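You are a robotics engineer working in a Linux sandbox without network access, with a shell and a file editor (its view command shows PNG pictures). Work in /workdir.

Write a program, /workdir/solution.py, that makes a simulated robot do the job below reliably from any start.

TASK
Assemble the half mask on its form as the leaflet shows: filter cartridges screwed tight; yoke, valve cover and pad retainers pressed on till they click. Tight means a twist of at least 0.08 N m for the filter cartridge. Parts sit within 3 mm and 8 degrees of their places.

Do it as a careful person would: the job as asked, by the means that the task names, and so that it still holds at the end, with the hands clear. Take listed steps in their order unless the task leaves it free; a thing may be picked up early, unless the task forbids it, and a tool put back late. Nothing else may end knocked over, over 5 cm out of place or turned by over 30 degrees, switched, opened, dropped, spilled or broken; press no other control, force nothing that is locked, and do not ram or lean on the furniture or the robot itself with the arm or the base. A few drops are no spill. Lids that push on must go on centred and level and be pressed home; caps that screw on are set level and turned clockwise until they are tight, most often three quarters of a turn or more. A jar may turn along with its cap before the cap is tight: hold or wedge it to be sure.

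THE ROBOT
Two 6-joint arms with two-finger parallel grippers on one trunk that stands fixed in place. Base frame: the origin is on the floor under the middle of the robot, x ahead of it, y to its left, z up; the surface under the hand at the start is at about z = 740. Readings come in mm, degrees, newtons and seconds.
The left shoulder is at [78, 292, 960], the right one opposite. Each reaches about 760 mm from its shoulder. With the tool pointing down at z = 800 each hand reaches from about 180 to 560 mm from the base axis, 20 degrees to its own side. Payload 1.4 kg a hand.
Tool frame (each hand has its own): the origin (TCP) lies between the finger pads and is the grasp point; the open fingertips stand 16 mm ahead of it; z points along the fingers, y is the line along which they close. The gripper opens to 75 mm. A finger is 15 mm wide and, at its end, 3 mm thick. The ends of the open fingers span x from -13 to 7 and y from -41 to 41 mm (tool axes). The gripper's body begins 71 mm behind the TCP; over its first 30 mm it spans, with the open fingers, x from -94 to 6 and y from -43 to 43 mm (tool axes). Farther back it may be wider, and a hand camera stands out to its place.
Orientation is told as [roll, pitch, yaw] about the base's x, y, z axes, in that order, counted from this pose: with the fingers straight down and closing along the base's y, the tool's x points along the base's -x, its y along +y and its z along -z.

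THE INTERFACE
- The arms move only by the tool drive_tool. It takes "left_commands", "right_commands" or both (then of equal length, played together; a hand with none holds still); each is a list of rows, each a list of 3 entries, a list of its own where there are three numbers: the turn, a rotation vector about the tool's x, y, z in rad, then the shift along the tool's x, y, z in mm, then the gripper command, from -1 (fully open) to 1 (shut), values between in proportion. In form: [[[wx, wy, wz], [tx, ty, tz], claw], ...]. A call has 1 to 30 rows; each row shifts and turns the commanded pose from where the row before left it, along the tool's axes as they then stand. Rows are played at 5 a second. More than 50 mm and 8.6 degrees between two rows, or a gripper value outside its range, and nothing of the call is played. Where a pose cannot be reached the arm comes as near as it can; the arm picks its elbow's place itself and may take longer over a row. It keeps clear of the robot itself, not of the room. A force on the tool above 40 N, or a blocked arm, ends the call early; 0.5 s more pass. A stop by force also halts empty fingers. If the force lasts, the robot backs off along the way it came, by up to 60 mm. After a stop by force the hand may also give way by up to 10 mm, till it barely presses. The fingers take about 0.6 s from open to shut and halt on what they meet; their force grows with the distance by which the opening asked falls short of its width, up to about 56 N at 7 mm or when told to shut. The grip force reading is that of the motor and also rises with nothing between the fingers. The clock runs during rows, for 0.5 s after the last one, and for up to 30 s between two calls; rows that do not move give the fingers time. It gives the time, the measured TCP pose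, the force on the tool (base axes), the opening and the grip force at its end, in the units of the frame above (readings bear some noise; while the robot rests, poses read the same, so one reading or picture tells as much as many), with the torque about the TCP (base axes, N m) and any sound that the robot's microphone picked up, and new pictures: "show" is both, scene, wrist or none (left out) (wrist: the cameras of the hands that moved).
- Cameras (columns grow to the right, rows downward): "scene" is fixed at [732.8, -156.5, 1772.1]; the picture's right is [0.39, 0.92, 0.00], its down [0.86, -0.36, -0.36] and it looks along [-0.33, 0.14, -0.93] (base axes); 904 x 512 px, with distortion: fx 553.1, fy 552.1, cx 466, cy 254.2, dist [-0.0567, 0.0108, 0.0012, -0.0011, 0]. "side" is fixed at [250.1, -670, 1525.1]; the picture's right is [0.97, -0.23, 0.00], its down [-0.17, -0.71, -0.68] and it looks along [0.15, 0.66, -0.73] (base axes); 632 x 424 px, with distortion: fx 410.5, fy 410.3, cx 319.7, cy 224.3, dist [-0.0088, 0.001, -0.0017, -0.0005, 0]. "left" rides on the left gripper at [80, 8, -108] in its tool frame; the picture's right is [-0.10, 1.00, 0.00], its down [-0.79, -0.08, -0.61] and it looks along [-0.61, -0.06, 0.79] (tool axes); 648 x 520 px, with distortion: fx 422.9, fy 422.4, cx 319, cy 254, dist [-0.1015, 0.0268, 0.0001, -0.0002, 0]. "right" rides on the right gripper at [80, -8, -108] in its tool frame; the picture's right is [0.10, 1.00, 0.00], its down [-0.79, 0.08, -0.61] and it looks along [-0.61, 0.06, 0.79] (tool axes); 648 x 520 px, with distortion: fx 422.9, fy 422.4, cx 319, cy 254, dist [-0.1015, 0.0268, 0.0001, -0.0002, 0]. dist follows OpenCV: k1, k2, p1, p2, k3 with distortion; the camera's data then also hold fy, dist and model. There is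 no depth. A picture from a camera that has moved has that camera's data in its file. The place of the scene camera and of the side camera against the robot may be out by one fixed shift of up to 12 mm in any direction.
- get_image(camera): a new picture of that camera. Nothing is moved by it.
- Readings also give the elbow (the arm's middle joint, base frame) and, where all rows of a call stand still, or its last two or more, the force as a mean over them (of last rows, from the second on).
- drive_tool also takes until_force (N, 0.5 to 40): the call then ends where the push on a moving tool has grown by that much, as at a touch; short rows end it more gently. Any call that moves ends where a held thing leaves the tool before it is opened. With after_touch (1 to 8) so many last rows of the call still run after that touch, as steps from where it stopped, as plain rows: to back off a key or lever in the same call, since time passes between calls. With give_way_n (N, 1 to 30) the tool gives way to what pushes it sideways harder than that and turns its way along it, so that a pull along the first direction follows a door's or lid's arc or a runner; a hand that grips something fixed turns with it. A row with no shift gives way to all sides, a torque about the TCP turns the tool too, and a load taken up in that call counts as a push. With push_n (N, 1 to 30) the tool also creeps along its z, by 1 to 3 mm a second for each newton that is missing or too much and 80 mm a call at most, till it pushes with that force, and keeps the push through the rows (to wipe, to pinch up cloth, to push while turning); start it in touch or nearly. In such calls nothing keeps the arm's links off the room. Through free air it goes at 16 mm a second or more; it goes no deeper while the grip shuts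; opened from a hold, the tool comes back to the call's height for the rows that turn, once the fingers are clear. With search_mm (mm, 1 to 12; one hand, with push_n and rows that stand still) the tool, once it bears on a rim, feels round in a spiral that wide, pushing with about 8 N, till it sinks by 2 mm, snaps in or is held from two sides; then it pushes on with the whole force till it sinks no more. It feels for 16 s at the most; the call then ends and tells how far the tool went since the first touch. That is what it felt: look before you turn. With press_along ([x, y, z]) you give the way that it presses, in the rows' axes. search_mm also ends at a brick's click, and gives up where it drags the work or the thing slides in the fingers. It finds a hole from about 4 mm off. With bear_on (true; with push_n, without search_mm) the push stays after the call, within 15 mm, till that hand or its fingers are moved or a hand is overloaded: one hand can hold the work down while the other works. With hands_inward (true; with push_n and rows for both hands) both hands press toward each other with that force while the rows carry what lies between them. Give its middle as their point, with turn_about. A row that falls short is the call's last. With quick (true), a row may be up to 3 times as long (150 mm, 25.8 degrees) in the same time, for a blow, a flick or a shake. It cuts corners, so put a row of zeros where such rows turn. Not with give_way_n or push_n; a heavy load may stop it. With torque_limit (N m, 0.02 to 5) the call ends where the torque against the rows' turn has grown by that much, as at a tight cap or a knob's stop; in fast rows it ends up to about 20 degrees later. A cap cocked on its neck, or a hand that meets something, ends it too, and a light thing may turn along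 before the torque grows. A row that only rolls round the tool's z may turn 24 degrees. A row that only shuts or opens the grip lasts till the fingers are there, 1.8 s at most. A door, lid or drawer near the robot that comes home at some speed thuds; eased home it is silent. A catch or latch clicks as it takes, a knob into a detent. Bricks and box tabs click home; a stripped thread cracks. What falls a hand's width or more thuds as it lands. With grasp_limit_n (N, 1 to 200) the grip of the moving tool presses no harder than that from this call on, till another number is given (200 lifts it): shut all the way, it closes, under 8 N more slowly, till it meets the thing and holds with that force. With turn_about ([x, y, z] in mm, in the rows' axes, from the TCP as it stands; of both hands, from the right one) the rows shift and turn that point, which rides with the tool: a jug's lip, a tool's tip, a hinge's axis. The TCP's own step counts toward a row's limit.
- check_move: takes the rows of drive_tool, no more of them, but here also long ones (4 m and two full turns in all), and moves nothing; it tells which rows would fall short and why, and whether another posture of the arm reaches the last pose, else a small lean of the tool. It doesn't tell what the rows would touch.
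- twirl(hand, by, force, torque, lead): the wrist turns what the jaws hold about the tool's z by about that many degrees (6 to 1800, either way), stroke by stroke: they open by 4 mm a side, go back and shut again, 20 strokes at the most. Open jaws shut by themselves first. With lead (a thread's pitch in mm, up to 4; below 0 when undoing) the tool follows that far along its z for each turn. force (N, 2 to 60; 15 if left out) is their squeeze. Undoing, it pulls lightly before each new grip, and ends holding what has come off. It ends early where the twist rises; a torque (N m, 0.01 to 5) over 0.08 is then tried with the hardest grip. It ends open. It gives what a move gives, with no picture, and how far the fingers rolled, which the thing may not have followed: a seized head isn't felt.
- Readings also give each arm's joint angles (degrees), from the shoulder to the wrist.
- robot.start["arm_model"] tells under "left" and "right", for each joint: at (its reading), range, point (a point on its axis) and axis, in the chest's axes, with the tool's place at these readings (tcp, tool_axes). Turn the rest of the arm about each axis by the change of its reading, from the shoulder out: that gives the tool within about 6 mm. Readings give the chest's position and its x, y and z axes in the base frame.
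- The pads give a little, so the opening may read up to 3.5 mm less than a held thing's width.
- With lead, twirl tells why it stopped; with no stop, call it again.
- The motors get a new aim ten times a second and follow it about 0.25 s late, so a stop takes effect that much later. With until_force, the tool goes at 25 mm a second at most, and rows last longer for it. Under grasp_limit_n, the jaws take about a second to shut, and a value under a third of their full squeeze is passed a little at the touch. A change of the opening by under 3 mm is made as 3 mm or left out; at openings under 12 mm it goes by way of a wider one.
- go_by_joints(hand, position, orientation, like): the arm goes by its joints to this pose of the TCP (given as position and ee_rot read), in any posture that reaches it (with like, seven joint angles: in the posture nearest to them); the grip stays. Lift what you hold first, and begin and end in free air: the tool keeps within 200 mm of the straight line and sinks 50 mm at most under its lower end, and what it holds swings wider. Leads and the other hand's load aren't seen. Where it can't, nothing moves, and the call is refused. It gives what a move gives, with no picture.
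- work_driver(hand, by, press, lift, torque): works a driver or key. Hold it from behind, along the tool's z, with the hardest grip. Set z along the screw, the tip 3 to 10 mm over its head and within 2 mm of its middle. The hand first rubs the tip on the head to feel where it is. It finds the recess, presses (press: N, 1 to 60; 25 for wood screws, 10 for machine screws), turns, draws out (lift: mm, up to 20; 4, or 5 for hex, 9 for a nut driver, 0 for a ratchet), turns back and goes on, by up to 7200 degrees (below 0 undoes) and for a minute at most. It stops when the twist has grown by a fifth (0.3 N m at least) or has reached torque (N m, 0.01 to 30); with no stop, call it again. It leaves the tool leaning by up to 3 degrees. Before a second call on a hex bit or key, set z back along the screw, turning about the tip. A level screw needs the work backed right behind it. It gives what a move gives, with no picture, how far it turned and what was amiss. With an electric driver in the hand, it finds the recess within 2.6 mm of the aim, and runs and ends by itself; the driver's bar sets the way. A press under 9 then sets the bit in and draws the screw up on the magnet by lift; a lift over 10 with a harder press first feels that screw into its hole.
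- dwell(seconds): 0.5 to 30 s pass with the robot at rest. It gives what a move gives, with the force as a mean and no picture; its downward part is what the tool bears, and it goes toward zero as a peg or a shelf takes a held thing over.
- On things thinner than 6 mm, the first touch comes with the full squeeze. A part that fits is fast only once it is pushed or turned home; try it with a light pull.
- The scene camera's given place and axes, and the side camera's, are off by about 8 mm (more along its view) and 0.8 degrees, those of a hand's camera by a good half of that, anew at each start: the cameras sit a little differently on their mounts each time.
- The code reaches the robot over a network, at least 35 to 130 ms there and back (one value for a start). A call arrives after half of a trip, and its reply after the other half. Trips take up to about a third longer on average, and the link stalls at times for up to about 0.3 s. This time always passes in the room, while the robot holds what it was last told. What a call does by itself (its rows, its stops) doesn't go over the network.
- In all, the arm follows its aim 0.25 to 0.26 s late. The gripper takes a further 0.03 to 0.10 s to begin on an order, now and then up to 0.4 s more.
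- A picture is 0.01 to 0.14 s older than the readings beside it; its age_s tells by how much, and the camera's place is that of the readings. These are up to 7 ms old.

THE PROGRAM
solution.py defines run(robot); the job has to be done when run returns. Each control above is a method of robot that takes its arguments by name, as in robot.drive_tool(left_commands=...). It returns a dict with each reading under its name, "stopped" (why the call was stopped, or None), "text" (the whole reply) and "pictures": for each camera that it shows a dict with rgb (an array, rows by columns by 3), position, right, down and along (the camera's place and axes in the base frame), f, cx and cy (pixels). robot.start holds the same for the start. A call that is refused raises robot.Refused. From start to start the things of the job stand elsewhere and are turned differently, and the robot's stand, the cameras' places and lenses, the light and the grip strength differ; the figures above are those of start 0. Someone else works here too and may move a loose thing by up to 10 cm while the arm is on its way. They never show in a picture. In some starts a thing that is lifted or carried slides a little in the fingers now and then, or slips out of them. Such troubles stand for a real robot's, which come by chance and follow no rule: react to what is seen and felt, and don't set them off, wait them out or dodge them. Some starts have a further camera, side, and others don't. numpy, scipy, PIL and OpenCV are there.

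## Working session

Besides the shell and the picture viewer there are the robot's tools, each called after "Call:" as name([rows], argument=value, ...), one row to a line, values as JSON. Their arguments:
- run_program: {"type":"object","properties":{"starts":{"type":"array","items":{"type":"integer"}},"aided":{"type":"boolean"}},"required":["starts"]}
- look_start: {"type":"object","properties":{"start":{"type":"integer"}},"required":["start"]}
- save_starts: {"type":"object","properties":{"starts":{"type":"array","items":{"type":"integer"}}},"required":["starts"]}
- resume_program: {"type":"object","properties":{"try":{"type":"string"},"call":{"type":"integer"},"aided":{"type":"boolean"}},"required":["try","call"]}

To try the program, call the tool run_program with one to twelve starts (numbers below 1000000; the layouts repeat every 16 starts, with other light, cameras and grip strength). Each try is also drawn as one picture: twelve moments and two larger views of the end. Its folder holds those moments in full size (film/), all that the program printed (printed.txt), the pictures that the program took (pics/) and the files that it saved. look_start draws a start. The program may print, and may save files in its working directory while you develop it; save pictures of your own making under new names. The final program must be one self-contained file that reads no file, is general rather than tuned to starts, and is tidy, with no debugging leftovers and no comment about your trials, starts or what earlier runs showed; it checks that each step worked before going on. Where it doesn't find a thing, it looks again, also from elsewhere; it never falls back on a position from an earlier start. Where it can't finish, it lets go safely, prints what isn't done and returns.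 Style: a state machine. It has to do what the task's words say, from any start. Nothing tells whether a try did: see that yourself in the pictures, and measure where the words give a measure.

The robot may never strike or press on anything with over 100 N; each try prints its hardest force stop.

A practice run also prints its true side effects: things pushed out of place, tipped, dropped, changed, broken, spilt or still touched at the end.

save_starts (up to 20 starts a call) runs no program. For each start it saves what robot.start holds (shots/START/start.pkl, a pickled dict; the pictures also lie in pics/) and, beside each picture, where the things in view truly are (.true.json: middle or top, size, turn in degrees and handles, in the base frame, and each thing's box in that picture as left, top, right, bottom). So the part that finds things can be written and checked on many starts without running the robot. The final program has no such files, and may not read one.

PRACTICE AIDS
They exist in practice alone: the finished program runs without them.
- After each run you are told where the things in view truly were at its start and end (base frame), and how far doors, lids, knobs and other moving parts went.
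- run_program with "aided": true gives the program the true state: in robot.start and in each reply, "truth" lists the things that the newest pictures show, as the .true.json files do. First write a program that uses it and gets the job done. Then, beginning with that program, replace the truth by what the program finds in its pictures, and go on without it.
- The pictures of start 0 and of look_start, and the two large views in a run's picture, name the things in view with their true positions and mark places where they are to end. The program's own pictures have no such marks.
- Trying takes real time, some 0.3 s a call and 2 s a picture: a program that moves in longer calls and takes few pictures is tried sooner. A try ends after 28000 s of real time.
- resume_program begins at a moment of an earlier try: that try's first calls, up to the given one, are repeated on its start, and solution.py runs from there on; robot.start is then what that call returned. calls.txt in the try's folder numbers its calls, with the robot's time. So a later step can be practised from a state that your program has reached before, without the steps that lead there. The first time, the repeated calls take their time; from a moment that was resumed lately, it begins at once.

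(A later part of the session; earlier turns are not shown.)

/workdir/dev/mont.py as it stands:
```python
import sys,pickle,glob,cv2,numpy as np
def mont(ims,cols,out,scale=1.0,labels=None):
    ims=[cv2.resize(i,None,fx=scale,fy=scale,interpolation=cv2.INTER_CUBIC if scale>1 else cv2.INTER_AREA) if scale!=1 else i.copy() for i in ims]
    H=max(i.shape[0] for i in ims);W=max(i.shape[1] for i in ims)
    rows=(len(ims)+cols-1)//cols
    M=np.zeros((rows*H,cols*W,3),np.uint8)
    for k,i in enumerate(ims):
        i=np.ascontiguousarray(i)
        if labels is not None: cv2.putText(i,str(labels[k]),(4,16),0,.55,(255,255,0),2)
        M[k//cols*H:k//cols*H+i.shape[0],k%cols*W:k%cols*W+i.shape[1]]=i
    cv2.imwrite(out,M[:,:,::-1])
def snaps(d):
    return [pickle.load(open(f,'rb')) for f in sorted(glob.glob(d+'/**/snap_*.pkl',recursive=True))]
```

Call:
run_program(starts=[160,161,162,163,164,165,166,167,168,169,171,175], aided=true)

```text
start 160: the program ran to its end; ended at 1219 s after 758 calls; force stops 0; side effects: none; picture: runs/060_start160/film.png
truly, at the start (base frame, mm): mask facepiece middle [590.0, 153.0, 773.0], turned -89.0 degrees; inlet valve middle [447.0, 154.0, 748.0], turned 134.0 degrees; inlet valve middle [475.0, 327.0, 748.0], turned -105.0 degrees; outlet valve middle [601.0, 333.0, 748.0], turned -16.0 degrees; dust pad middle [479.0, -238.0, 745.0], turned -161.0 degrees; dust pad middle [655.0, -242.0, 745.0], turned -26.0 degrees; valve cover middle [478.0, 404.0, 752.0], turned -105.0 degrees; strap yoke middle [436.0, 254.0, 746.0], turned 157.0 degrees; filter cartridge middle [302.0, 35.0, 758.0], turned 129.0 degrees; pad retainer middle [370.0, -372.0, 747.0], turned -13.0 degrees; filter cartridge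 middle [317.0, -79.0, 758.0], turned 15.0 degrees; pad retainer middle [554.0, -184.0, 747.0], turned 179.0 degrees
truly, at the end (base frame, mm): mask facepiece middle [554.0, -20.0, 783.0], turned -91.0 degrees; inlet valve middle [557.0, -60.0, 820.0], turned 106.0 degrees; inlet valve middle [557.0, 19.0, 820.0], turned -141.0 degrees; outlet valve middle [515.0, -19.0, 820.0], turned -57.0 degrees; dust pad middle [558.0, 20.0, 844.0], turned -137.0 degrees; dust pad middle [557.0, -60.0, 844.0], turned -4.0 degrees; valve cover middle [514.0, -20.0, 821.0], turned -161.0 degrees; strap yoke middle [595.0, -21.0, 808.0], turned 89.0 degrees; filter cartridge middle [557.0, 20.0, 826.0], turned -72.0 degrees; pad retainer middle [556.0, -60.0, 845.0], turned 23.0 degrees; filter cartridge middle [556.0, -60.0, 826.0], turned 164.0 degrees; pad retainer middle [557.0, 20.0, 845.0], turned -176.0 degrees; yellow wedge middle [493.0, -609.0, 753.0], turned 180.0 degrees

start 161: the program ran to its end; ended at 1300 s after 816 calls; force stops 0; side effects: none; picture: runs/060_start161/film.png
truly, at the start (base frame, mm): mask facepiece middle [506.0, 290.0, 773.0], turned -43.0 degrees; inlet valve middle [543.0, 38.0, 748.0], turned -155.0 degrees; inlet valve middle [643.0, -24.0, 748.0], turned -124.0 degrees; outlet valve middle [573.0, 127.0, 748.0], turned -45.0 degrees; dust pad middle [560.0, -311.0, 745.0], turned -152.0 degrees; dust pad middle [271.0, -260.0, 745.0], turned -14.0 degrees; valve cover middle [272.0, 78.0, 752.0], turned -111.0 degrees; strap yoke middle [624.0, 223.0, 746.0], turned -94.0 degrees; filter cartridge middle [457.0, -241.0, 758.0], turned -162.0 degrees; pad retainer middle [462.0, -345.0, 747.0],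 turned 83.0 degrees; filter cartridge middle [359.0, -166.0, 758.0], turned -68.0 degrees; pad retainer middle [465.0, -464.0, 747.0], turned -10.0 degrees
truly, at the end (base frame, mm): mask facepiece middle [554.0, -120.0, 783.0], turned -91.0 degrees; inlet valve middle [556.0, -160.0, 820.0], turned -179.0 degrees; inlet valve middle [557.0, -81.0, 820.0], turned -103.0 degrees; outlet valve middle [515.0, -120.0, 820.0], turned -69.0 degrees; dust pad middle [557.0, -79.0, 844.0], turned -123.0 degrees; dust pad middle [555.0, -160.0, 844.0], turned 81.0 degrees; valve cover middle [514.0, -119.0, 821.0], turned -156.0 degrees; strap yoke middle [595.0, -121.0, 808.0], turned 89.0 degrees; filter cartridge middle [557.0, -80.0, 826.0], turned 13.0 degrees; pad retainer middle [556.0, -160.0, 845.0], turned 108.0 degrees; filter cartridge middle [556.0, -160.0, 826.0], turned 92.0 degrees; pad retainer middle [557.0, -80.0, 845.0], turned 34.0 degrees

start 162: the program ran to its end; ended at 1343 s after 829 calls; force stops 0; side effects: none; picture: runs/060_start162/film.png
truly, at the start (base frame, mm): mask facepiece middle [633.0, 300.0, 773.0], turned 149.0 degrees; inlet valve middle [327.0, 161.0, 748.0], turned -161.0 degrees; inlet valve middle [446.0, 60.0, 748.0], turned 131.0 degrees; outlet valve middle [335.0, -32.0, 748.0], turned -93.0 degrees; dust pad middle [288.0, -360.0, 745.0], turned -158.0 degrees; dust pad middle [359.0, -157.0, 745.0], turned -48.0 degrees; valve cover middle [373.0, 268.0, 752.0], turned 112.0 degrees; strap yoke middle [429.0, -10.0, 746.0], turned -168.0 degrees; filter cartridge middle [326.0, -487.0, 758.0], turned -140.0 degrees; pad retainer middle [625.0, -466.0, 747.0], turned -179.0 degrees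; filter cartridge middle [360.0, -580.0, 758.0], turned -178.0 degrees; pad retainer middle [575.0, -328.0, 747.0], turned 55.0 degrees
truly, at the end (base frame, mm): mask facepiece middle [554.0, -120.0, 783.0], turned -91.0 degrees; inlet valve middle [555.0, -160.0, 820.0], turned 133.0 degrees; inlet valve middle [557.0, -80.0, 820.0], turned 111.0 degrees; outlet valve middle [515.0, -119.0, 820.0], turned -111.0 degrees; dust pad middle [556.0, -160.0, 844.0], turned -85.0 degrees; dust pad middle [557.0, -80.0, 844.0], turned -49.0 degrees; valve cover middle [514.0, -119.0, 821.0], turned 23.0 degrees; strap yoke middle [595.0, -121.0, 808.0], turned -91.0 degrees; filter cartridge middle [555.0, -160.0, 826.0], turned 82.0 degrees; pad retainer middle [555.0, -160.0, 845.0], turned -140.0 degrees; filter cartridge middle [557.0, -80.0, 826.0], turned 64.0 degrees; pad retainer middle [557.0, -80.0, 845.0], turned 87.0 degrees
FETCH: the inlet valve is not where it was
SCREW: something is in the hand's way

start 163: the program ran to its end; ended at 1348 s after 848 calls; force stops 0; side effects: none; picture: runs/060_start163/film.png
truly, at the start (base frame, mm): mask facepiece middle [572.0, 56.0, 773.0], turned -156.0 degrees; inlet valve middle [638.0, 265.0, 748.0], turned 142.0 degrees; inlet valve middle [495.0, -227.0, 748.0], turned 132.0 degrees; outlet valve middle [521.0, 258.0, 748.0], turned 155.0 degrees; dust pad middle [389.0, -171.0, 745.0], turned -22.0 degrees; dust pad middle [330.0, -295.0, 745.0], turned -136.0 degrees; valve cover middle [322.0, 153.0, 752.0], turned 65.0 degrees; strap yoke middle [683.0, 183.0, 746.0], turned -162.0 degrees; filter cartridge middle [571.0, -432.0, 758.0], turned -112.0 degrees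; pad retainer middle [513.0, -299.0, 747.0], turned 121.0 degrees; filter cartridge middle [368.0, -75.0, 758.0], turned -174.0 degrees; pad retainer middle [729.0, -427.0, 747.0], turned -69.0 degrees; yellow wedge middle [493.0, -709.0, 753.0], turned 180.0 degrees
truly, at the end (base frame, mm): mask facepiece middle [554.0, -120.0, 783.0], turned -91.0 degrees; inlet valve middle [556.0, -159.0, 820.0], turned 70.0 degrees; inlet valve middle [557.0, -79.0, 820.0], turned -123.0 degrees; outlet valve middle [514.0, -119.0, 820.0], turned 115.0 degrees; dust pad middle [556.0, -81.0, 844.0], turned -30.0 degrees; dust pad middle [555.0, -160.0, 844.0], turned -105.0 degrees; valve cover middle [514.0, -119.0, 821.0], turned 31.0 degrees; strap yoke middle [595.0, -120.0, 808.0], turned 90.0 degrees; filter cartridge middle [557.0, -80.0, 826.0], turned 109.0 degrees; pad retainer middle [557.0, -80.0, 845.0], turned 151.0 degrees; filter cartridge middle [556.0, -160.0, 826.0], turned -18.0 degrees; pad retainer middle [556.0, -160.0, 845.0], turned -39.0 degrees
FETCH: the dust pad is not where it was

start 164: the program ran to its end; ended at 1342 s after 815 calls; force stops 0; side effects: none; picture: runs/060_start164/film.png
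truly, at the start (base frame, mm): mask facepiece middle [514.0, 200.0, 773.0], turned 164.0 degrees; inlet valve middle [670.0, 222.0, 748.0], turned -19.0 degrees; inlet valve middle [364.0, 174.0, 748.0], turned -176.0 degrees; outlet valve middle [526.0, 342.0, 748.0], turned 57.0 degrees; dust pad middle [352.0, 17.0, 745.0], turned -83.0 degrees; dust pad middle [501.0, -179.0, 745.0], turned 177.0 degrees; valve cover middle [579.0, 382.0, 752.0], turned 178.0 degrees; strap yoke middle [757.0, 355.0, 746.0], turned -67.0 degrees; filter cartridge middle [432.0, 52.0, 758.0], turned -171.0 degrees; pad retainer middle [492.0, -420.0, 747.0], turned 139.0 degrees; filter cartridge middle [407.0, -175.0, 758.0], turned -44.0 degrees; pad retainer middle [774.0, -307.0, 747.0], turned 93.0 degrees
truly, at the end (base frame, mm): mask facepiece middle [554.0, -20.0, 783.0], turned -91.0 degrees; inlet valve middle [556.0, -60.0, 821.0], turned -53.0 degrees; inlet valve middle [557.0, 19.0, 820.0], turned 177.0 degrees; outlet valve middle [515.0, -20.0, 820.0], turned 11.0 degrees; dust pad middle [558.0, 19.0, 844.0], turned -63.0 degrees; dust pad middle [556.0, -60.0, 844.0], turned -169.0 degrees; valve cover middle [514.0, -20.0, 821.0], turned 131.0 degrees; strap yoke middle [595.0, -21.0, 808.0], turned 89.0 degrees; filter cartridge middle [556.0, -60.0, 826.0], turned 2.0 degrees; pad retainer middle [557.0, 20.0, 845.0], turned 176.0 degrees; filter cartridge middle [557.0, 20.0, 826.0], turned 148.0 degrees; pad retainer middle [556.0, -60.0, 845.0], turned 112.0 degrees; yellow wedge middle [493.0, -609.0, 753.0], turned 180.0 degrees

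start 165: the program ran to its end; ended at 1228 s after 820 calls; force stops 0; side effects: none; picture: runs/060_start165/film.png
truly, at the start (base frame, mm): mask facepiece middle [326.0, 177.0, 773.0], turned -85.0 degrees; inlet valve middle [362.0, 288.0, 748.0], turned 16.0 degrees; inlet valve middle [475.0, 474.0, 748.0], turned -10.0 degrees; outlet valve middle [266.0, 282.0, 748.0], turned 108.0 degrees; dust pad middle [441.0, 37.0, 745.0], turned -65.0 degrees; dust pad middle [491.0, -53.0, 745.0], turned 95.0 degrees; valve cover middle [630.0, 423.0, 752.0], turned -81.0 degrees; strap yoke middle [540.0, 315.0, 746.0], turned 8.0 degrees; filter cartridge middle [618.0, 11.0, 758.0], turned -122.0 degrees; pad retainer middle [422.0, -255.0, 747.0], turned -45.0 degrees; filter cartridge middle [328.0, 55.0, 758.0], turned 41.0 degrees; pad retainer middle [566.0, -236.0, 747.0], turned 31.0 degrees; yellow wedge middle [493.0, -409.0, 753.0], turned 180.0 degrees; red wedge middle [475.0, -522.0, 753.0], turned -3.0 degrees; red wedge middle [590.0, -409.0, 753.0], turned 0.0 degrees; yellow wedge middle [493.0, -635.0, 753.0], turned -177.0 degrees
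truly, at the end (base frame, mm): mask facepiece middle [554.0, 180.0, 783.0], turned -91.0 degrees; inlet valve middle [555.0, 140.0, 820.0], turned -2.0 degrees; inlet valve middle [558.0, 220.0, 820.0], turned -49.0 degrees; outlet valve middle [515.0, 181.0, 820.0], turned 135.0 degrees; dust pad middle [558.0, 220.0, 844.0], turned -43.0 degrees; dust pad middle [555.0, 141.0, 844.0], turned 108.0 degrees; valve cover middle [514.0, 181.0, 821.0], turned -103.0 degrees; strap yoke middle [595.0, 179.0, 808.0], turned -93.0 degrees; filter cartridge middle [555.0, 140.0, 826.0], turned 86.0 degrees; pad retainer middle [557.0, 220.0, 845.0], turned 39.0 degrees; filter cartridge middle [557.0, 220.0, 826.0], turned -91.0 degrees; pad retainer middle [555.0, 140.0, 845.0], turned 103.0 degrees; yellow wedge middle [493.0, -409.0, 753.0], turned 180.0 degrees; red wedge middle [475.0, -522.0, 753.0], turned -3.0 degrees; yellow wedge middle [493.0, -635.0, 753.0], turned -177.0 degrees; red wedge middle [590.0, -409.0, 753.0], turned 0.0 degrees
FETCH: the retainer is not where it was

start 166: the program ran to its end; ended at 1125 s after 737 calls; force stops 0; side effects: none; picture: runs/060_start166/film.png
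truly, at the start (base frame, mm): mask facepiece middle [584.0, 98.0, 773.0], turned -93.0 degrees; inlet valve middle [474.0, 23.0, 748.0], turned 118.0 degrees; inlet valve middle [416.0, 12.0, 748.0], turned -50.0 degrees; outlet valve middle [517.0, 232.0, 748.0], turned 135.0 degrees; dust pad middle [379.0, -85.0, 745.0], turned 36.0 degrees; dust pad middle [336.0, -224.0, 745.0], turned -86.0 degrees; valve cover middle [344.0, -3.0, 752.0], turned 90.0 degrees; strap yoke middle [325.0, 112.0, 746.0], turned -60.0 degrees; filter cartridge middle [470.0, -255.0, 758.0], turned -6.0 degrees; pad retainer middle [241.0, -309.0, 747.0], turned 74.0 degrees; filter cartridge middle [478.0, -375.0, 758.0], turned 152.0 degrees; pad retainer middle [597.0, -337.0, 747.0], turned 102.0 degrees
truly, at the end (base frame, mm): mask facepiece middle [554.0, -120.0, 783.0], turned -91.0 degrees; inlet valve middle [556.0, -161.0, 820.0], turned 94.0 degrees; inlet valve middle [557.0, -80.0, 820.0], turned -65.0 degrees; outlet valve middle [515.0, -119.0, 820.0], turned 95.0 degrees; dust pad middle [558.0, -80.0, 844.0], turned 35.0 degrees; dust pad middle [555.0, -160.0, 844.0], turned -87.0 degrees; valve cover middle [514.0, -120.0, 821.0], turned 66.0 degrees; strap yoke middle [595.0, -121.0, 808.0], turned -91.0 degrees; filter cartridge middle [556.0, -160.0, 826.0], turned 159.0 degrees; pad retainer middle [556.0, -160.0, 845.0], turned 99.0 degrees; filter cartridge middle [557.0, -80.0, 826.0], turned 8.0 degrees; pad retainer middle [557.0, -80.0, 845.0], turned 122.0 degrees

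start 167: the program ran to its end; ended at 1166 s after 765 calls; force stops 0; side effects: none; picture: runs/060_start167/film.png
truly, at the start (base frame, mm): mask facepiece middle [614.0, 17.0, 773.0], turned 180.0 degrees; inlet valve middle [453.0, 62.0, 748.0], turned -72.0 degrees; inlet valve middle [404.0, -163.0, 748.0], turned -98.0 degrees; outlet valve middle [460.0, 116.0, 748.0], turned -98.0 degrees; dust pad middle [378.0, -573.0, 745.0], turned 83.0 degrees; dust pad middle [476.0, -323.0, 745.0], turned 143.0 degrees; valve cover middle [387.0, 79.0, 752.0], turned -154.0 degrees; strap yoke middle [710.0, 213.0, 746.0], turned 143.0 degrees; filter cartridge middle [431.0, -15.0, 758.0], turned -99.0 degrees; pad retainer middle [395.0, -411.0, 747.0], turned 106.0 degrees; filter cartridge middle [388.0, -266.0, 758.0], turned 74.0 degrees; pad retainer middle [653.0, -435.0, 747.0], turned 107.0 degrees
truly, at the end (base frame, mm): mask facepiece middle [554.0, -170.0, 783.0], turned -91.0 degrees; inlet valve middle [556.0, -211.0, 820.0], turned -103.0 degrees; inlet valve middle [557.0, -131.0, 820.0], turned -99.0 degrees; outlet valve middle [515.0, -170.0, 820.0], turned -128.0 degrees; dust pad middle [556.0, -210.0, 844.0], turned 162.0 degrees; dust pad middle [557.0, -130.0, 844.0], turned 169.0 degrees; valve cover middle [514.0, -170.0, 821.0], turned 170.0 degrees; strap yoke middle [595.0, -171.0, 808.0], turned 89.0 degrees; filter cartridge middle [557.0, -130.0, 826.0], turned 64.0 degrees; pad retainer middle [557.0, -130.0, 845.0], turned 147.0 degrees; filter cartridge middle [556.0, -210.0, 826.0], turned -103.0 degrees; pad retainer middle [556.0, -210.0, 845.0], turned 129.0 degrees
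FETCH: the dust pad is not where it was

start 168: the program ran to its end; ended at 1355 s after 883 calls; force stops 0; side effects: none; picture: runs/060_start168/film.png
truly, at the start (base frame, mm): mask facepiece middle [717.0, 336.0, 773.0], turned 65.0 degrees; inlet valve middle [597.0, 337.0, 748.0], turned 170.0 degrees; inlet valve middle [557.0, -199.0, 748.0], turned -86.0 degrees; outlet valve middle [520.0, 314.0, 748.0], turned 155.0 degrees; dust pad middle [486.0, -162.0, 745.0], turned -86.0 degrees; dust pad middle [337.0, -211.0, 745.0], turned 47.0 degrees; valve cover middle [532.0, 428.0, 752.0], turned -58.0 degrees; strap yoke middle [228.0, 97.0, 746.0], turned -140.0 degrees; filter cartridge middle [392.0, -98.0, 758.0], turned -154.0 degrees; pad retainer middle [418.0, -362.0, 747.0], turned 50.0 degrees; filter cartridge middle [375.0, -3.0, 758.0], turned -35.0 degrees; pad retainer middle [716.0, -327.0, 747.0], turned -121.0 degrees; yellow wedge middle [493.0, -609.0, 753.0], turned 180.0 degrees; red wedge middle [590.0, -609.0, 753.0], turned 0.0 degrees; red wedge middle [475.0, -722.0, 753.0], turned -3.0 degrees
truly, at the end (base frame, mm): mask facepiece middle [554.0, -20.0, 783.0], turned -91.0 degrees; inlet valve middle [557.0, 20.0, 820.0], turned 135.0 degrees; inlet valve middle [556.0, -60.0, 820.0], turned -69.0 degrees; outlet valve middle [515.0, -20.0, 821.0], turned 122.0 degrees; dust pad middle [555.0, -61.0, 845.0], turned -74.0 degrees; dust pad middle [558.0, 20.0, 844.0], turned 77.0 degrees; valve cover middle [514.0, -20.0, 821.0], turned -104.0 degrees; strap yoke middle [595.0, -21.0, 808.0], turned 88.0 degrees; filter cartridge middle [555.0, -60.0, 826.0], turned 0.0 degrees; pad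 retainer middle [557.0, 20.0, 845.0], turned 82.0 degrees; filter cartridge middle [557.0, 20.0, 826.0], turned 133.0 degrees; pad retainer middle [555.0, -60.0, 845.0], turned -88.0 degrees; yellow wedge middle [493.0, -609.0, 753.0], turned 180.0 degrees
FETCH: the cartridge is not where it was

start 169: the program ran to its end; ended at 1460 s after 978 calls; force stops 0; side effects: none; picture: runs/060_start169/film.png
truly, at the start (base frame, mm): mask facepiece middle [576.0, 127.0, 773.0], turned -68.0 degrees; inlet valve middle [415.0, 144.0, 748.0], turned -125.0 degrees; inlet valve middle [480.0, 15.0, 748.0], turned -25.0 degrees; outlet valve middle [540.0, 243.0, 748.0], turned -43.0 degrees; dust pad middle [637.0, -426.0, 745.0], turned -122.0 degrees; dust pad middle [410.0, -184.0, 745.0], turned -63.0 degrees; valve cover middle [451.0, 266.0, 752.0], turned 53.0 degrees; strap yoke middle [569.0, 324.0, 746.0], turned 25.0 degrees; filter cartridge middle [345.0, -32.0, 758.0], turned 30.0 degrees; pad retainer middle [612.0, -332.0, 747.0], turned -14.0 degrees; filter cartridge middle [461.0, -284.0, 758.0], turned 167.0 degrees; pad retainer middle [501.0, -478.0, 747.0], turned 121.0 degrees
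truly, at the end (base frame, mm): mask facepiece middle [554.0, -120.0, 783.0], turned -91.0 degrees; inlet valve middle [556.0, -160.0, 820.0], turned -158.0 degrees; inlet valve middle [557.0, -81.0, 820.0], turned -34.0 degrees; outlet valve middle [515.0, -120.0, 820.0], turned -74.0 degrees; dust pad middle [555.0, -160.0, 844.0], turned -87.0 degrees; dust pad middle [557.0, -80.0, 844.0], turned -76.0 degrees; valve cover middle [514.0, -119.0, 821.0], turned 17.0 degrees; strap yoke middle [595.0, -121.0, 808.0], turned -91.0 degrees; filter cartridge middle [555.0, -160.0, 826.0], turned 171.0 degrees; pad retainer middle [555.0, -160.0, 845.0], turned 1.0 degrees; filter cartridge middle [557.0, -80.0, 826.0], turned 6.0 degrees; pad retainer middle [557.0, -80.0, 845.0], turned 169.0 degrees
FETCH: the dust pad is not where it was
The dust pad is not on its seat.
STAGE: the dust pad slipped out of the fingers

start 171: the program ran to its end; ended at 1389 s after 869 calls; force stops 0; side effects: none; picture: runs/060_start171/film.png
truly, at the start (base frame, mm): mask facepiece middle [697.0, 179.0, 773.0], turned 113.0 degrees; inlet valve middle [464.0, 195.0, 748.0], turned 40.0 degrees; inlet valve middle [630.0, 49.0, 748.0], turned -33.0 degrees; outlet valve middle [475.0, -31.0, 748.0], turned -152.0 degrees; dust pad middle [378.0, -490.0, 745.0], turned -99.0 degrees; dust pad middle [677.0, -515.0, 745.0], turned -138.0 degrees; valve cover middle [370.0, -96.0, 752.0], turned -88.0 degrees; strap yoke middle [448.0, 79.0, 746.0], turned 14.0 degrees; filter cartridge middle [369.0, -586.0, 758.0], turned -81.0 degrees; pad retainer middle [400.0, -281.0, 747.0], turned 78.0 degrees; filter cartridge middle [517.0, -492.0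, 758.0], turned -83.0 degrees; pad retainer middle [543.0, -342.0, 747.0], turned 27.0 degrees
truly, at the end (base frame, mm): mask facepiece middle [554.0, -170.0, 783.0], turned -91.0 degrees; inlet valve middle [554.0, -210.0, 820.0], turned -6.0 degrees; inlet valve middle [557.0, -130.0, 820.0], turned -105.0 degrees; outlet valve middle [514.0, -169.0, 820.0], turned -173.0 degrees; dust pad middle [557.0, -131.0, 844.0], turned -56.0 degrees; dust pad middle [556.0, -210.0, 844.0], turned -137.0 degrees; valve cover middle [514.0, -169.0, 821.0], turned -104.0 degrees; strap yoke middle [595.0, -171.0, 808.0], turned 88.0 degrees; filter cartridge middle [555.0, -210.0, 826.0], turned 143.0 degrees; pad retainer middle [555.0, -210.0, 845.0], turned 87.0 degrees; filter cartridge middle [557.0, -130.0, 826.0], turned 136.0 degrees; pad retainer middle [557.0, -130.0, 845.0], turned 42.0 degrees
FETCH: the inlet valve is not where it was
The valve cover is not on its seat.
STAGE: the valve cover slipped out of the fingers

start 175: the program ran to its end; ended at 1549 s after 947 calls; force stops 0; side effects: none; picture: runs/060_start175/film.png
truly, at the start (base frame, mm): mask facepiece middle [318.0, -46.0, 773.0], turned 35.0 degrees; inlet valve middle [733.0, 323.0, 748.0], turned -65.0 degrees; inlet valve middle [470.0, 241.0, 748.0], turned 160.0 degrees; outlet valve middle [496.0, 116.0, 748.0], turned -102.0 degrees; dust pad middle [503.0, -476.0, 745.0], turned -107.0 degrees; dust pad middle [619.0, -178.0, 745.0], turned -67.0 degrees; valve cover middle [678.0, 16.0, 752.0], turned 29.0 degrees; strap yoke middle [370.0, 209.0, 746.0], turned 169.0 degrees; filter cartridge middle [744.0, -292.0, 758.0], turned -34.0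 degrees; pad retainer middle [479.0, -184.0, 747.0], turned -32.0 degrees; filter cartridge middle [379.0, -254.0, 758.0], turned -136.0 degrees; pad retainer middle [415.0, -356.0, 747.0], turned -65.0 degrees; yellow wedge middle [493.0, -609.0, 753.0], turned 180.0 degrees; red wedge middle [475.0, -722.0, 753.0], turned -3.0 degrees; red wedge middle [590.0, -609.0, 753.0], turned 0.0 degrees
truly, at the end (base frame, mm): mask facepiece middle [555.0, -20.0, 783.0], turned -90.0 degrees; inlet valve middle [556.0, -60.0, 820.0], turned -110.0 degrees; inlet valve middle [557.0, 19.0, 820.0], turned 137.0 degrees; outlet valve middle [514.0, -20.0, 820.0], turned -113.0 degrees; dust pad middle [557.0, 19.0, 844.0], turned -57.0 degrees; dust pad middle [556.0, -60.0, 844.0], turned -51.0 degrees; valve cover middle [515.0, -20.0, 821.0], turned 31.0 degrees; strap yoke middle [596.0, -21.0, 808.0], turned 90.0 degrees; filter cartridge middle [556.0, -60.0, 826.0], turned -160.0 degrees; pad retainer middle [557.0, 20.0, 845.0], turned -16.0 degrees; filter cartridge middle [557.0, 20.0, 826.0], turned 71.0 degrees; pad retainer middle [556.0, -60.0, 845.0], turned -39.0 degrees; yellow wedge middle [493.0, -609.0, 753.0], turned 180.0 degrees
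FETCH: the yoke is not where it was
FETCH: the inlet valve is not where it was
FETCH: the inlet valve is not where it was
```

```bash
cd /workdir/dev; cat hl.sh; for r in 162 169 171; do echo "#### $r"; grep -n -B14 -A3 -E "^!! (SCREW|The dust|The valve|STAGE)" ../runs/060_start$r/log.txt | cut -c1-190 | grep -v reply; done
```

```text
#!/bin/bash
# hl.sh RUN [from] [n]: short log of hunts
grep -E '^==|^!!|DROPPED|anyhow|plan |FAIL|no drop' /workdir/runs/$1*/log.txt | sed -n "/${2:-==}/,\$p" | grep -v -E 'CHOOSE|RECOVER' | sed -E 's/ wall [0-9]+ cpu [0-9]+//; s/lea:[^ ]*//; s/(outval|stryok|valcov|inlval|masfac):[^ ]*,(783|808|82[01])\/[-0-9]*\/[0-3] ?//g; s/(filcar:[-0-9,]*,826|duspad:[-0-9,]*,844|padret:[-0-9,]*,845)\/[-0-9]*\/[0-2] ?//g; s/drift.*//; s/ +/ /g' | cut -c1-140 | head -n ${3:-70}
#### 162
294-    v082 see facepiece OK s 0.58 n 150 sur 0.8 at [ 541.2 -134.4  750.5] -1.2 drift [1.1 0.4 0.4]
295-    v082 see cartridge OK s 0.88 n 344 sur 1.2 at [543.8 -94.6 814.4] 0.0 drift [0.5 0.3 0.5]
296-   measure cartridge [-0.05 -0.03  6.17]
297-== c355 t582 wall 557 cpu 64 SCREW cartridge right | masfac:554,-120,783/-90/0 inlval:556,-161,820/138/0 inlval:556,-81,820/110/0 outval:515,-120,820/-120/0 valcov:514,-120,821/25/0 stry
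298-    v083 see cartridge OK s 0.89 n 327 sur 4.5 at [546.7 -93.5 815.5] 0.0 drift [-3.9 -0.8 -1. ]
299-      settle 3 [-1.1 -0.5 -4.5]
300-      grip [0] moved [-0.3  0.4  4.5]
301-      work 2 [-0. -0. -4.] F [-14.7, -5.6, 0.6] T [0.11, -0.06, -0.06] az 76 None
302-      work 27 [-0. -0. -4.] F [-4.9, -2.6, 0.9] T [0.13, -0.04, 0.04] az -19 None
303-      work 2 [-0. -0. -0.] F [2.1, 1.2, -1.0] T [0.05, 0.05, -0.01] az -19 None
304-      grip [68] moved [2.8 1.  5.4]
305-    v084 see cartridge OK s 0.89 n 330 sur 2.1 at [546.7 -93.5 815.5] 0.0 drift [-2.5 -1.7  0.2]
306-      jump miss [1.8 2.  8.2] F [11.2, 2.7, 1.9]
307-      jump miss [ 3.1  1.2 12. ] F [-8.4, -3.3, -0.9]
308:!! SCREW: something is in the hand's way
309-== c378 t624 wall 592 cpu 65 RECOVER cartridge right | masfac:554,-120,783/-90/0 inlval:556,-160,820/138/0 inlval:556,-80,820/110/0 outval:514,-119,820/-120/0 valcov:514,-120,821/25/0 st
310-      grip [75] moved [ -3.2  -1.3 -10.5]
311-== c380 t627 wall 593 cpu 65 SURVEY cartridge right | masfac:554,-120,783/-90/0 inlval:556,-160,820/138/0 inlval:556,-80,820/110/0 outval:514,-119,820/-120/0 valcov:514,-120,821/25/0 str
#### 169
568-== c780 t1180 wall 1087 cpu 85 INSPECT dust pad right | masfac:554,-120,783/-91/0 inlval:555,-160,820/-158/0 inlval:557,-81,820/-34/0 outval:515,-120,820/-74/0 duspad:552,-160,847/-93/7 
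569-    v152 see cartridge OK s 0.63 n 254 sur 0.9 at [ 572.8 -153.   808.3] 0.0 drift [ 1.4 -0.1  1.4]
570-    v152 see dust pad FAIL s 0.46 n 75 sur 1.2 at [ 572.8 -153.   840.3] 0.0 drift [ 1.4 -0.1  1.4]
571-   measure dust pad None
572-    v153 see cartridge OK s 0.54 n 246 sur 0.8 at [ 572.5 -153.2  807.7] 0.0 drift [0.3 0.3 0.5]
573-    v153 see dust pad OK s 0.55 n 106 sur 1.2 at [ 572.2 -153.1  840.7] 0.0 drift [-0.3 -0.2 -1.3]
574-   measure dust pad [0.61 0.53 3.26]
575-    v154 see cartridge OK s 0.60 n 242 sur 0.5 at [ 572.5 -153.2  807.4] 0.0 drift [ 0.1 -0.2  0.2]
576-    v154 see dust pad FAIL s 0.47 n 87 sur 1.5 at [ 572.5 -153.2  839.6] 0.0 drift [ 0.1 -0.2  0.2]
577-   measure dust pad None
578-    v155 see cartridge OK s 0.66 n 228 sur 0.8 at [ 572.7 -152.9  807.2] 0.0 drift [-0.2 -0.7  0.3]
579-    v155 see dust pad FAIL s 0.50 n 106 sur 1.0 at [ 572.5 -153.2  839.4] 0.0 drift [-0.2 -0.7  0.3]
580-   measure dust pad None
581-== c790 t1197 wall 1100 cpu 87 RETAKE dust pad right | masfac:554,-120,783/-91/0 inlval:555,-160,820/-158/0 inlval:557,-81,820/-34/0 outval:515,-120,820/-74/0 duspad:553,-160,847/-93/7 d
582:!! The dust pad is not on its seat.
583-      grip [67] moved [-0.7 -0.3  0.5]
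584-    v156 see cartridge FAIL s 0.29 n 278 sur 1.2 at [ 572.7 -152.9  807.2] 0.0 drift [0. 0. 0.]
585-      settle 1 [-0.   0.8  0. ]
586-      relax [] moved [-0.2  0.8  0.3]
587-      grip [0] moved [ 0.  -1.6 -0.5]
588-    v157 load dust pad OK s 0.50 n 90 sur 0.6 moved [ 2.  -1.9 -1.3] [-0.1  0.3  0.1] w 33.3
589-== c800 t1214 wall 1114 cpu 90 RECOVER dust pad right | masfac:554,-120,783/-91/0 inlval:555,-160,820/-158/0 inlval:557,-81,820/-34/0 outval:515,-120,820/-74/0 duspad:556,-160,870/-86/6 
590-== c801 t1220 wall 1118 cpu 90 STAGE dust pad right | masfac:554,-120,783/-91/0 inlval:555,-160,820/-158/0 inlval:557,-81,820/-34/0 outval:515,-120,820/-74/0 duspad:556,-160,870/-86/6 du
591-  t=1226 c802 STOPPED stopped in row 18 (right hand): the held thing left the tool; the commanded pose is now the measured one
593:!! STAGE: the dust pad slipped out of the fingers
594-== c802 t1226 wall 1122 cpu 91 RECOVER dust pad right | masfac:554,-120,783/-91/0 inlval:555,-160,820/-158/0 inlval:557,-81,820/-34/0 outval:515,-120,820/-74/0 duspad:556,-160,870/-86/6 
595-== c804 t1231 wall 1124 cpu 91 SURVEY dust pad right | masfac:554,-120,783/-91/0 inlval:555,-160,820/-158/0 inlval:557,-81,820/-34/0 outval:515,-120,820/-74/0 duspad:556,-160,870/-86/6 d
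596-  things form fix 571,-112 | leafle fix 764,-134 | facepi fix 571,-112 | yoke fix 613,-112 | outlet fix 530,-112 | inlet  fix 572,-72 | inlet  fix 572,-152 | valve  fix 533,-112 | cartri
#### 171
271-    v079 see facepiece OK s 0.67 n 357 sur 0.3 at [ 558.9 -166.4  748.9] 0.7 drift [ 0.3 -0.6 -0.1]
272-    v079 see valve cover FAIL s 0.49 n 150 sur 4.1 at [ 518.9 -166.9  807.9] 0.0 drift [ 0.3 -0.6 -0.1]
273-   measure valve cover None
274-    v080 see facepiece OK s 0.69 n 357 sur 1.1 at [ 558.6 -165.9  748.9] 0.8 drift [ 0.2 -1.4 -0.3]
275-    v080 see valve cover FAIL s 0.44 n 156 sur 3.7 at [ 518.9 -166.9  807.9] 0.0 drift [ 0.2 -1.4 -0.3]
276-   measure valve cover None
277-      grip [75] moved [-0.4 -1.2  0.6]
278-    v081 see facepiece OK s 0.62 n 433 sur 0.7 at [ 558.8 -165.8  749. ] 0.8 drift [-0.4 -0.3 -0.8]
279-    v081 see valve cover FAIL s 0.28 n 148 sur 3.7 at [ 518.6 -166.4  807.9] 0.0 drift [-0.4 -0.3 -0.8]
280-   measure valve cover None
281-    v082 see facepiece OK s 0.65 n 393 sur 0.4 at [ 558.8 -165.7  749. ] 0.8 drift [-0.1 -0.3  0.1]
282-    v082 see valve cover FAIL s 0.43 n 158 sur 1.2 at [ 518.8 -166.4  808. ] 0.0 drift [-0.1 -0.3  0.1]
283-   measure valve cover None
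284-== c375 t569 wall 513 cpu 55 RETAKE valve cover right | masfac:554,-171,783/-90/0 inlval:555,-211,820/-5/0 inlval:557,-130,820/-102/0 outval:512,-171,822/-171/12 valcov:501,-177,824/-98/
285:!! The valve cover is not on its seat.
286-      grip [61] moved [ 0.2 -0.6  1.4]
287-    v083 see facepiece OK s 0.59 n 559 sur 0.9 at [ 558.8 -165.7  749.1] 0.7 drift [ 0.2  0.1 -0.1]
288-      settle 1 [-0.1  0.1  0.8]
289-      relax [] moved [-1.6  0.4  0.1]
290-      grip [0] moved [ 1.  -0.4  1. ]
291-    v084 load valve cover FAIL s 0.50 n 133 sur 1.3 moved [0. 0. 0.] [0. 0. 0.] w 32.8
292-== c385 t586 wall 525 cpu 55 RECOVER valve cover right | masfac:554,-170,783/-90/0 inlval:555,-211,820/-5/0 inlval:556,-130,820/-103/0 outval:514,-171,820/-171/0 valcov:502,-174,847/-105
293-== c386 t590 wall 527 cpu 55 STAGE valve cover right | masfac:554,-170,783/-90/0 inlval:555,-211,820/-5/0 inlval:556,-130,820/-103/0 outval:514,-171,820/-171/0 valcov:502,-174,847/-105/3
294-    v085 load valve cover FAIL s 0.49 n 130 sur 2.0 moved [0. 0. 0.] [0. 0. 0.] w 32.8
295-  t=598 c389 STOPPED stopped in row 11 (right hand): the held thing left the tool; the commanded pose is now the measured one
297:!! STAGE: the valve cover slipped out of the fingers
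298-== c389 t598 wall 535 cpu 56 RECOVER valve cover right | masfac:554,-170,783/-90/0 inlval:555,-211,820/-5/0 inlval:556,-130,820/-103/0 outval:514,-171,820/-171/0 valcov:364,-158,773/-94/
299-== c391 t603 wall 537 cpu 56 SURVEY valve cover right | masfac:554,-170,783/-90/0 inlval:555,-211,820/-5/0 inlval:556,-130,820/-103/0 outval:514,-171,820/-171/0 valcov:364,-158,773/-94/3
300-  things form fix 559,-165 | leafle fix 749,-226 | facepi fix 558,-165 | yoke fix 599,-165 | outlet fix 518,-166 | inlet  fix 560,-206 | inlet  fix 560,-126 | valve  loo 350,-163 | cartr
```

```bash
cd /workdir/dev; sed -n 245,270p ../runs/060_start171/log.txt | cut -c1-200 | grep -v reply; echo ......; sed -n 545,568p ../runs/060_start169/log.txt | cut -c1-200| grep -v reply; echo ....; ./hl.sh 060_start175 == 60 | grep -v -E "OFFER|INSPECT|PRESS|SCREW"; cat vv.py
```

```text
      settle 2 [-0.3  0.2  0.5]
    v072 see valve cover OK s 0.81 n 162 sur 0.5 at [375.5 -91.3 739.1] 0.0 drift [-0.2  0.3  0.2]
      relax [] moved [-1.3  0.5  0.5]
      grip [0] moved [ 0.4 -0.7 -0.4]
    v073 load valve cover OK s 0.81 n 123 sur 1.1 moved [-0.8  0.2  0.1] [-0.3 -0.1  0.1] w 37.1
== c331 t518 wall 468 cpu 51 OFFER valve cover right | masfac:554,-171,783/-90/0 inlval:555,-211,820/-5/0 inlval:557,-130,820/-102/0 outval:514,-171,820/-171/0 valcov:370,-97,776/-88/0 stryok:595,-170
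    v074 see facepiece OK s 0.70 n 390 sur 0.4 at [ 558.9 -166.4  748.9] 0.7 drift [ 0.2 -0.  -0.1]
    v074 load valve cover OK s 0.67 n 124 sur 1.3 moved [-0.1 -0.3  0. ] [ 0.5 -0.2 -0.1] w 37.1
   sight [ 0.15 -1.06 29.58] [ -0.4  -0.5 -20.1]
      settle 4 [ 0.1  0.4 -0.7]
    v075 see facepiece OK s 0.80 n 274 sur 0.3 at [ 558.9 -166.4  748.9] 0.7 drift [-0.2  0.1  0.1]
    v075 load valve cover OK s 0.66 n 128 sur 2.3 moved [-1.2  0.5  4.3] [-0.2  2.5  0.1] w 37.1
   sight [2.29 1.18 9.23] [ -0.7   2.2 -20. ]
      settle 5 [-0.2 -0.1 -0.4]
    v076 see facepiece OK s 0.70 n 314 sur 0.3 at [ 558.9 -166.4  748.9] 0.7 drift [ 0.3 -0.3  0.1]
    v076 load valve cover OK s 0.69 n 128 sur 0.6 moved [-0.1 -0.   0.4] [ 0.1  0.1 -0.1] w 37.1
   sight [ 0.84 -0.12 12.98] [ -0.   -0.1 -20. ]
      settle 3 [-0.2 -0.1 -0.3]
    v077 see facepiece OK s 0.71 n 311 sur 0.5 at [ 558.9 -166.4  748.9] 0.7 drift [ 0.3 -0.6 -0.1]
    v077 load valve cover OK s 0.68 n 128 sur 0.8 moved [-0.   0.1  0.1] [-0.1  0.1  0. ] w 37.1
   sight [ 0.04 -0.26 12.86] [ -0.    0.2 -20. ]
    v078 see facepiece OK s 0.68 n 303 sur 0.8 at [ 558.9 -166.4  748.9] 0.7 drift [ 0.5 -1.4  0.5]
    v078 load valve cover OK s 0.60 n 127 sur 0.6 moved [ 0.1 -0.1 -0.1] [ 0. -0. -0.] w 37.1
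   sight [ 0.06 -0.88  4.01] [ -0.1  -0.  -20. ]
      relax [] moved [-1.4 -0.7  1. ]
== c365 t552 wall 501 cpu 53 INSPECT valve cover right | masfac:554,-171,783/-90/0 inlval:555,-211,820/-5/0 inlval:557,-130,820/-102/0 outval:514,-171,820/-171/0 valcov:510,-173,829/-108/3 stryok:595,
......
      settle 4 [ 1.8 -1.8  2.3]
    v145 see dust pad OK s 0.58 n 107 sur 1.0 at [ 661.1 -419.3  739. ] 0.0 drift [0.9 1.7 1. ]
      settle 2 [ 0.6 -0.5  1.3]
    v146 see dust pad OK s 0.61 n 107 sur 0.6 at [ 661.1 -419.3  739. ] 0.0 drift [ 0.4  1.1 -0.2]
      relax [] moved [ 0.5 -0.2  1.6]
      grip [0] moved [-0.2  0.4 -1.2]
    v147 load dust pad OK s 0.66 n 90 sur 1.1 moved [ 0.1  0.5 -0.1] [ 1.2  0.3 -0.9] w 33.3
== c762 t1156 wall 1061 cpu 83 OFFER dust pad right | masfac:554,-120,783/-91/0 inlval:555,-160,820/-158/0 inlval:557,-81,820/-34/0 outval:515,-120,820/-74/0 duspad:557,-80,844/-77/0 valcov:514,-119,8
    v148 see cartridge OK s 0.84 n 350 sur 1.6 at [ 572.8 -153.   808.3] 0.0 drift [0.9 0.8 1.8]
    v148 load dust pad OK s 0.78 n 93 sur 1.6 moved [0.7 0.2 0.1] [-1.  -0.6  0.8] w 33.3
   sight [ 0.58  1.53 29.05] [ 1.5 -1.1 25.1]
      settle 3 [0.3 0.7 0. ]
    v149 see cartridge OK s 0.80 n 258 sur 1.1 at [ 572.8 -153.   808.3] 0.0 drift [ 1.1 -0.6  2.1]
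    v149 load dust pad OK s 0.76 n 93 sur 1.6 moved [ 0.  -0.1  0.2] [ 0.  -0.7 -0. ] w 33.3
   sight [ 0.35 -0.78  8.82] [-0.  -0.6 24.8]
      settle 1 [-0.   0.7 -0.4]
    v150 see cartridge OK s 0.80 n 270 sur 1.3 at [ 572.8 -153.   808.3] 0.0 drift [ 1.3 -1.4  1.7]
    v150 load dust pad OK s 0.78 n 92 sur 1.7 moved [ 0.   0.  -0.1] [-0.1 -0.   0.1] w 33.3
   sight [ 0.2  -0.22  8.06] [ 0.1 -0.  24.9]
    v151 see cartridge OK s 0.71 n 235 sur 1.2 at [ 572.8 -153.   808.3] 0.0 drift [ 1.1 -1.3  2.1]
    v151 load dust pad OK s 0.67 n 91 sur 2.8 moved [0.3 0.1 0.2] [ 0.1  4.9 -0. ] w 33.3
   sight [-0.36  1.7   0.85] [-0.3  5.  24.9]
      grip [56.2] moved [-0.2  0.  -0.7]
== c780 t1180 wall 1087 cpu 85 INSPECT dust pad right | masfac:554,-120,783/-91/0 inlval:555,-160,820/-158/0 inlval:557,-81,820/-34/0 outval:515,-120,820/-74/0 duspad:552,-160,847/-93/7 duspad:557,-80
....
== c0 t0 SURVEY facepiece None | 
== c6 t17 CALIBRATE facepiece None | masfac:318,-46,773/35/0
== c26 t67 SURVEY facepiece None | masfac:318,-46,773/35/0 
 plan valve cover [681.69 -0.46] 11.0 left tilt 53 w 38 loose 0 spot [430. 120.]
== c32 t90 FETCH facepiece left | masfac:318,-46,773/35/0
== c47 t112 STAGE facepiece left | masfac:318,-46,773/35/0 valcov:678,17,774/28/0 
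 plan facepiece [318.03 -56.44] 21.1 right tilt 26 w 30.7 loose 0 spot None
== c55 t135 FETCH facepiece right | masfac:318,-46,773/35/0 
 plan yoke [374.16 196.59] 5.8 left tilt 11 w 14.7 loose 0 spot [330. 60.]
== c90 t190 FETCH yoke left | 
 v022 see yoke FAIL s 0.19 n 223 sur 1.6 at [374.1 198.6 740.2] 167.6 
!! FETCH: the yoke is not where it was
== c100 t208 SURVEY yoke left | 
 plan yoke [298.33 179.17] 5.6 left tilt 8 w 14.7 loose 0 spot [355. -30.]
== c102 t212 FETCH yoke left | 
== c117 t234 STAGE yoke left | stryok:298,191,770/168/0
 plan yoke [354.52 -28.07] 10.6 right tilt 32 w 14.7 loose 0 spot None
== c125 t257 FETCH yoke right | 
 plan outlet valve [500.21 102.98] 24.1 left tilt 32 w 9 loose 0 spot None
== c203 t353 FETCH outlet valve left | 
 plan inlet valve [475.8 228.45] 22.8 left tilt 35 w 9 loose 0 spot None
== c257 t410 FETCH inlet valve left | 
 plan inlet valve [742.73 302.22] 19.8 left tilt 53 w 9 loose 0 spot [380. -90.]
== c287 t450 FETCH inlet valve left | 
 v064 see inlet valve FAIL s 0.80 n 19 sur 0.6 at [742.7 302.2 739.9] 0.0 
!! FETCH: the inlet valve is not where it was
== c292 t462 SURVEY inlet valve left | 
== c297 t478 HUNT inlet valve left | 
 v065 anyhow [735. 302. 745.] -> 0.94 [747. 302. 743.] lean 2 | 
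 v067 see facepiece FAIL s 0.00 n 0 sur 0.0 at [552.1 -36.7 750.6] -1.9 
 v067 see outlet valve FAIL s 0.00 n 0 sur 0.0 at [512.1 -35.4 813.2] 0.0 
 plan inlet valve [747.77 302.64] 13.7 left tilt 55 w 9 loose 0 spot [380. -90.]
== c310 t505 FETCH inlet valve left | 
 v070 see inlet valve FAIL s 0.77 n 15 sur 1.0 at [747.8 302.6 739.9] 0.0 
!! FETCH: the inlet valve is not where it was
== c315 t520 SURVEY inlet valve left | 
== c320 t535 HUNT inlet valve left | 
 v071 anyhow [735. 302. 745.] -> 0.96 [746. 302. 742.] lean 2 | 
 v073 see facepiece FAIL s 0.00 n 0 sur 0.0 at [551.9 -36.6 750.7] -2.3 
 v073 see outlet valve FAIL s 0.00 n 0 sur 0.0 at [511.9 -35. 813.3] 0.0 
 plan inlet valve [747.89 302.7 ] 13.4 left tilt 55 w 9 loose 0 spot [380. -90.]
== c333 t563 FETCH inlet valve left | 
== c350 t590 STAGE inlet valve left | 
 plan inlet valve [382.94 -93.89] 25.1 right tilt 29 w 9 loose 0 spot None
== c360 t617 FETCH inlet valve right | 
import sys,cv2,numpy as np,glob
from mont import mont
# vv.py run n1 n2 ... [crop x0,y0,x1,y1] [cols]
run=glob.glob('/workdir/runs/%s*'%sys.argv[1])[0]; a=sys.argv[2:]; crop=None; cols=2; sc=None
for x in list(a):
    if ',' in x: crop=list(map(int,x.split(','))); a.remove(x)
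    elif x.startswith('c'): cols=int(x[1:]); a.remove(x)
    elif x.startswith('s'): sc=float(x[1:]); a.remove(x)
ims=[cv2.imread(run+'/v%03d.jpg'%int(n))[:,:,::-1] for n in a]
if crop: ims=[i[crop[1]:crop[3],crop[0]:crop[2]] for i in ims]
cols=min(cols,len(ims))
mont(ims,cols,'/tmp/v.png',sc or min(1.0,1400/cols/ims[0].shape[1]),a)
```

```bash
cd /workdir/dev; python vv.py 060_start171 73 74 75 78 330,350,900,900 c4 s0.65; cp /tmp/v.png /tmp/v1.png; python vv.py 060_start175 64 70 c2 s0.5
```

```text
(no output)
```

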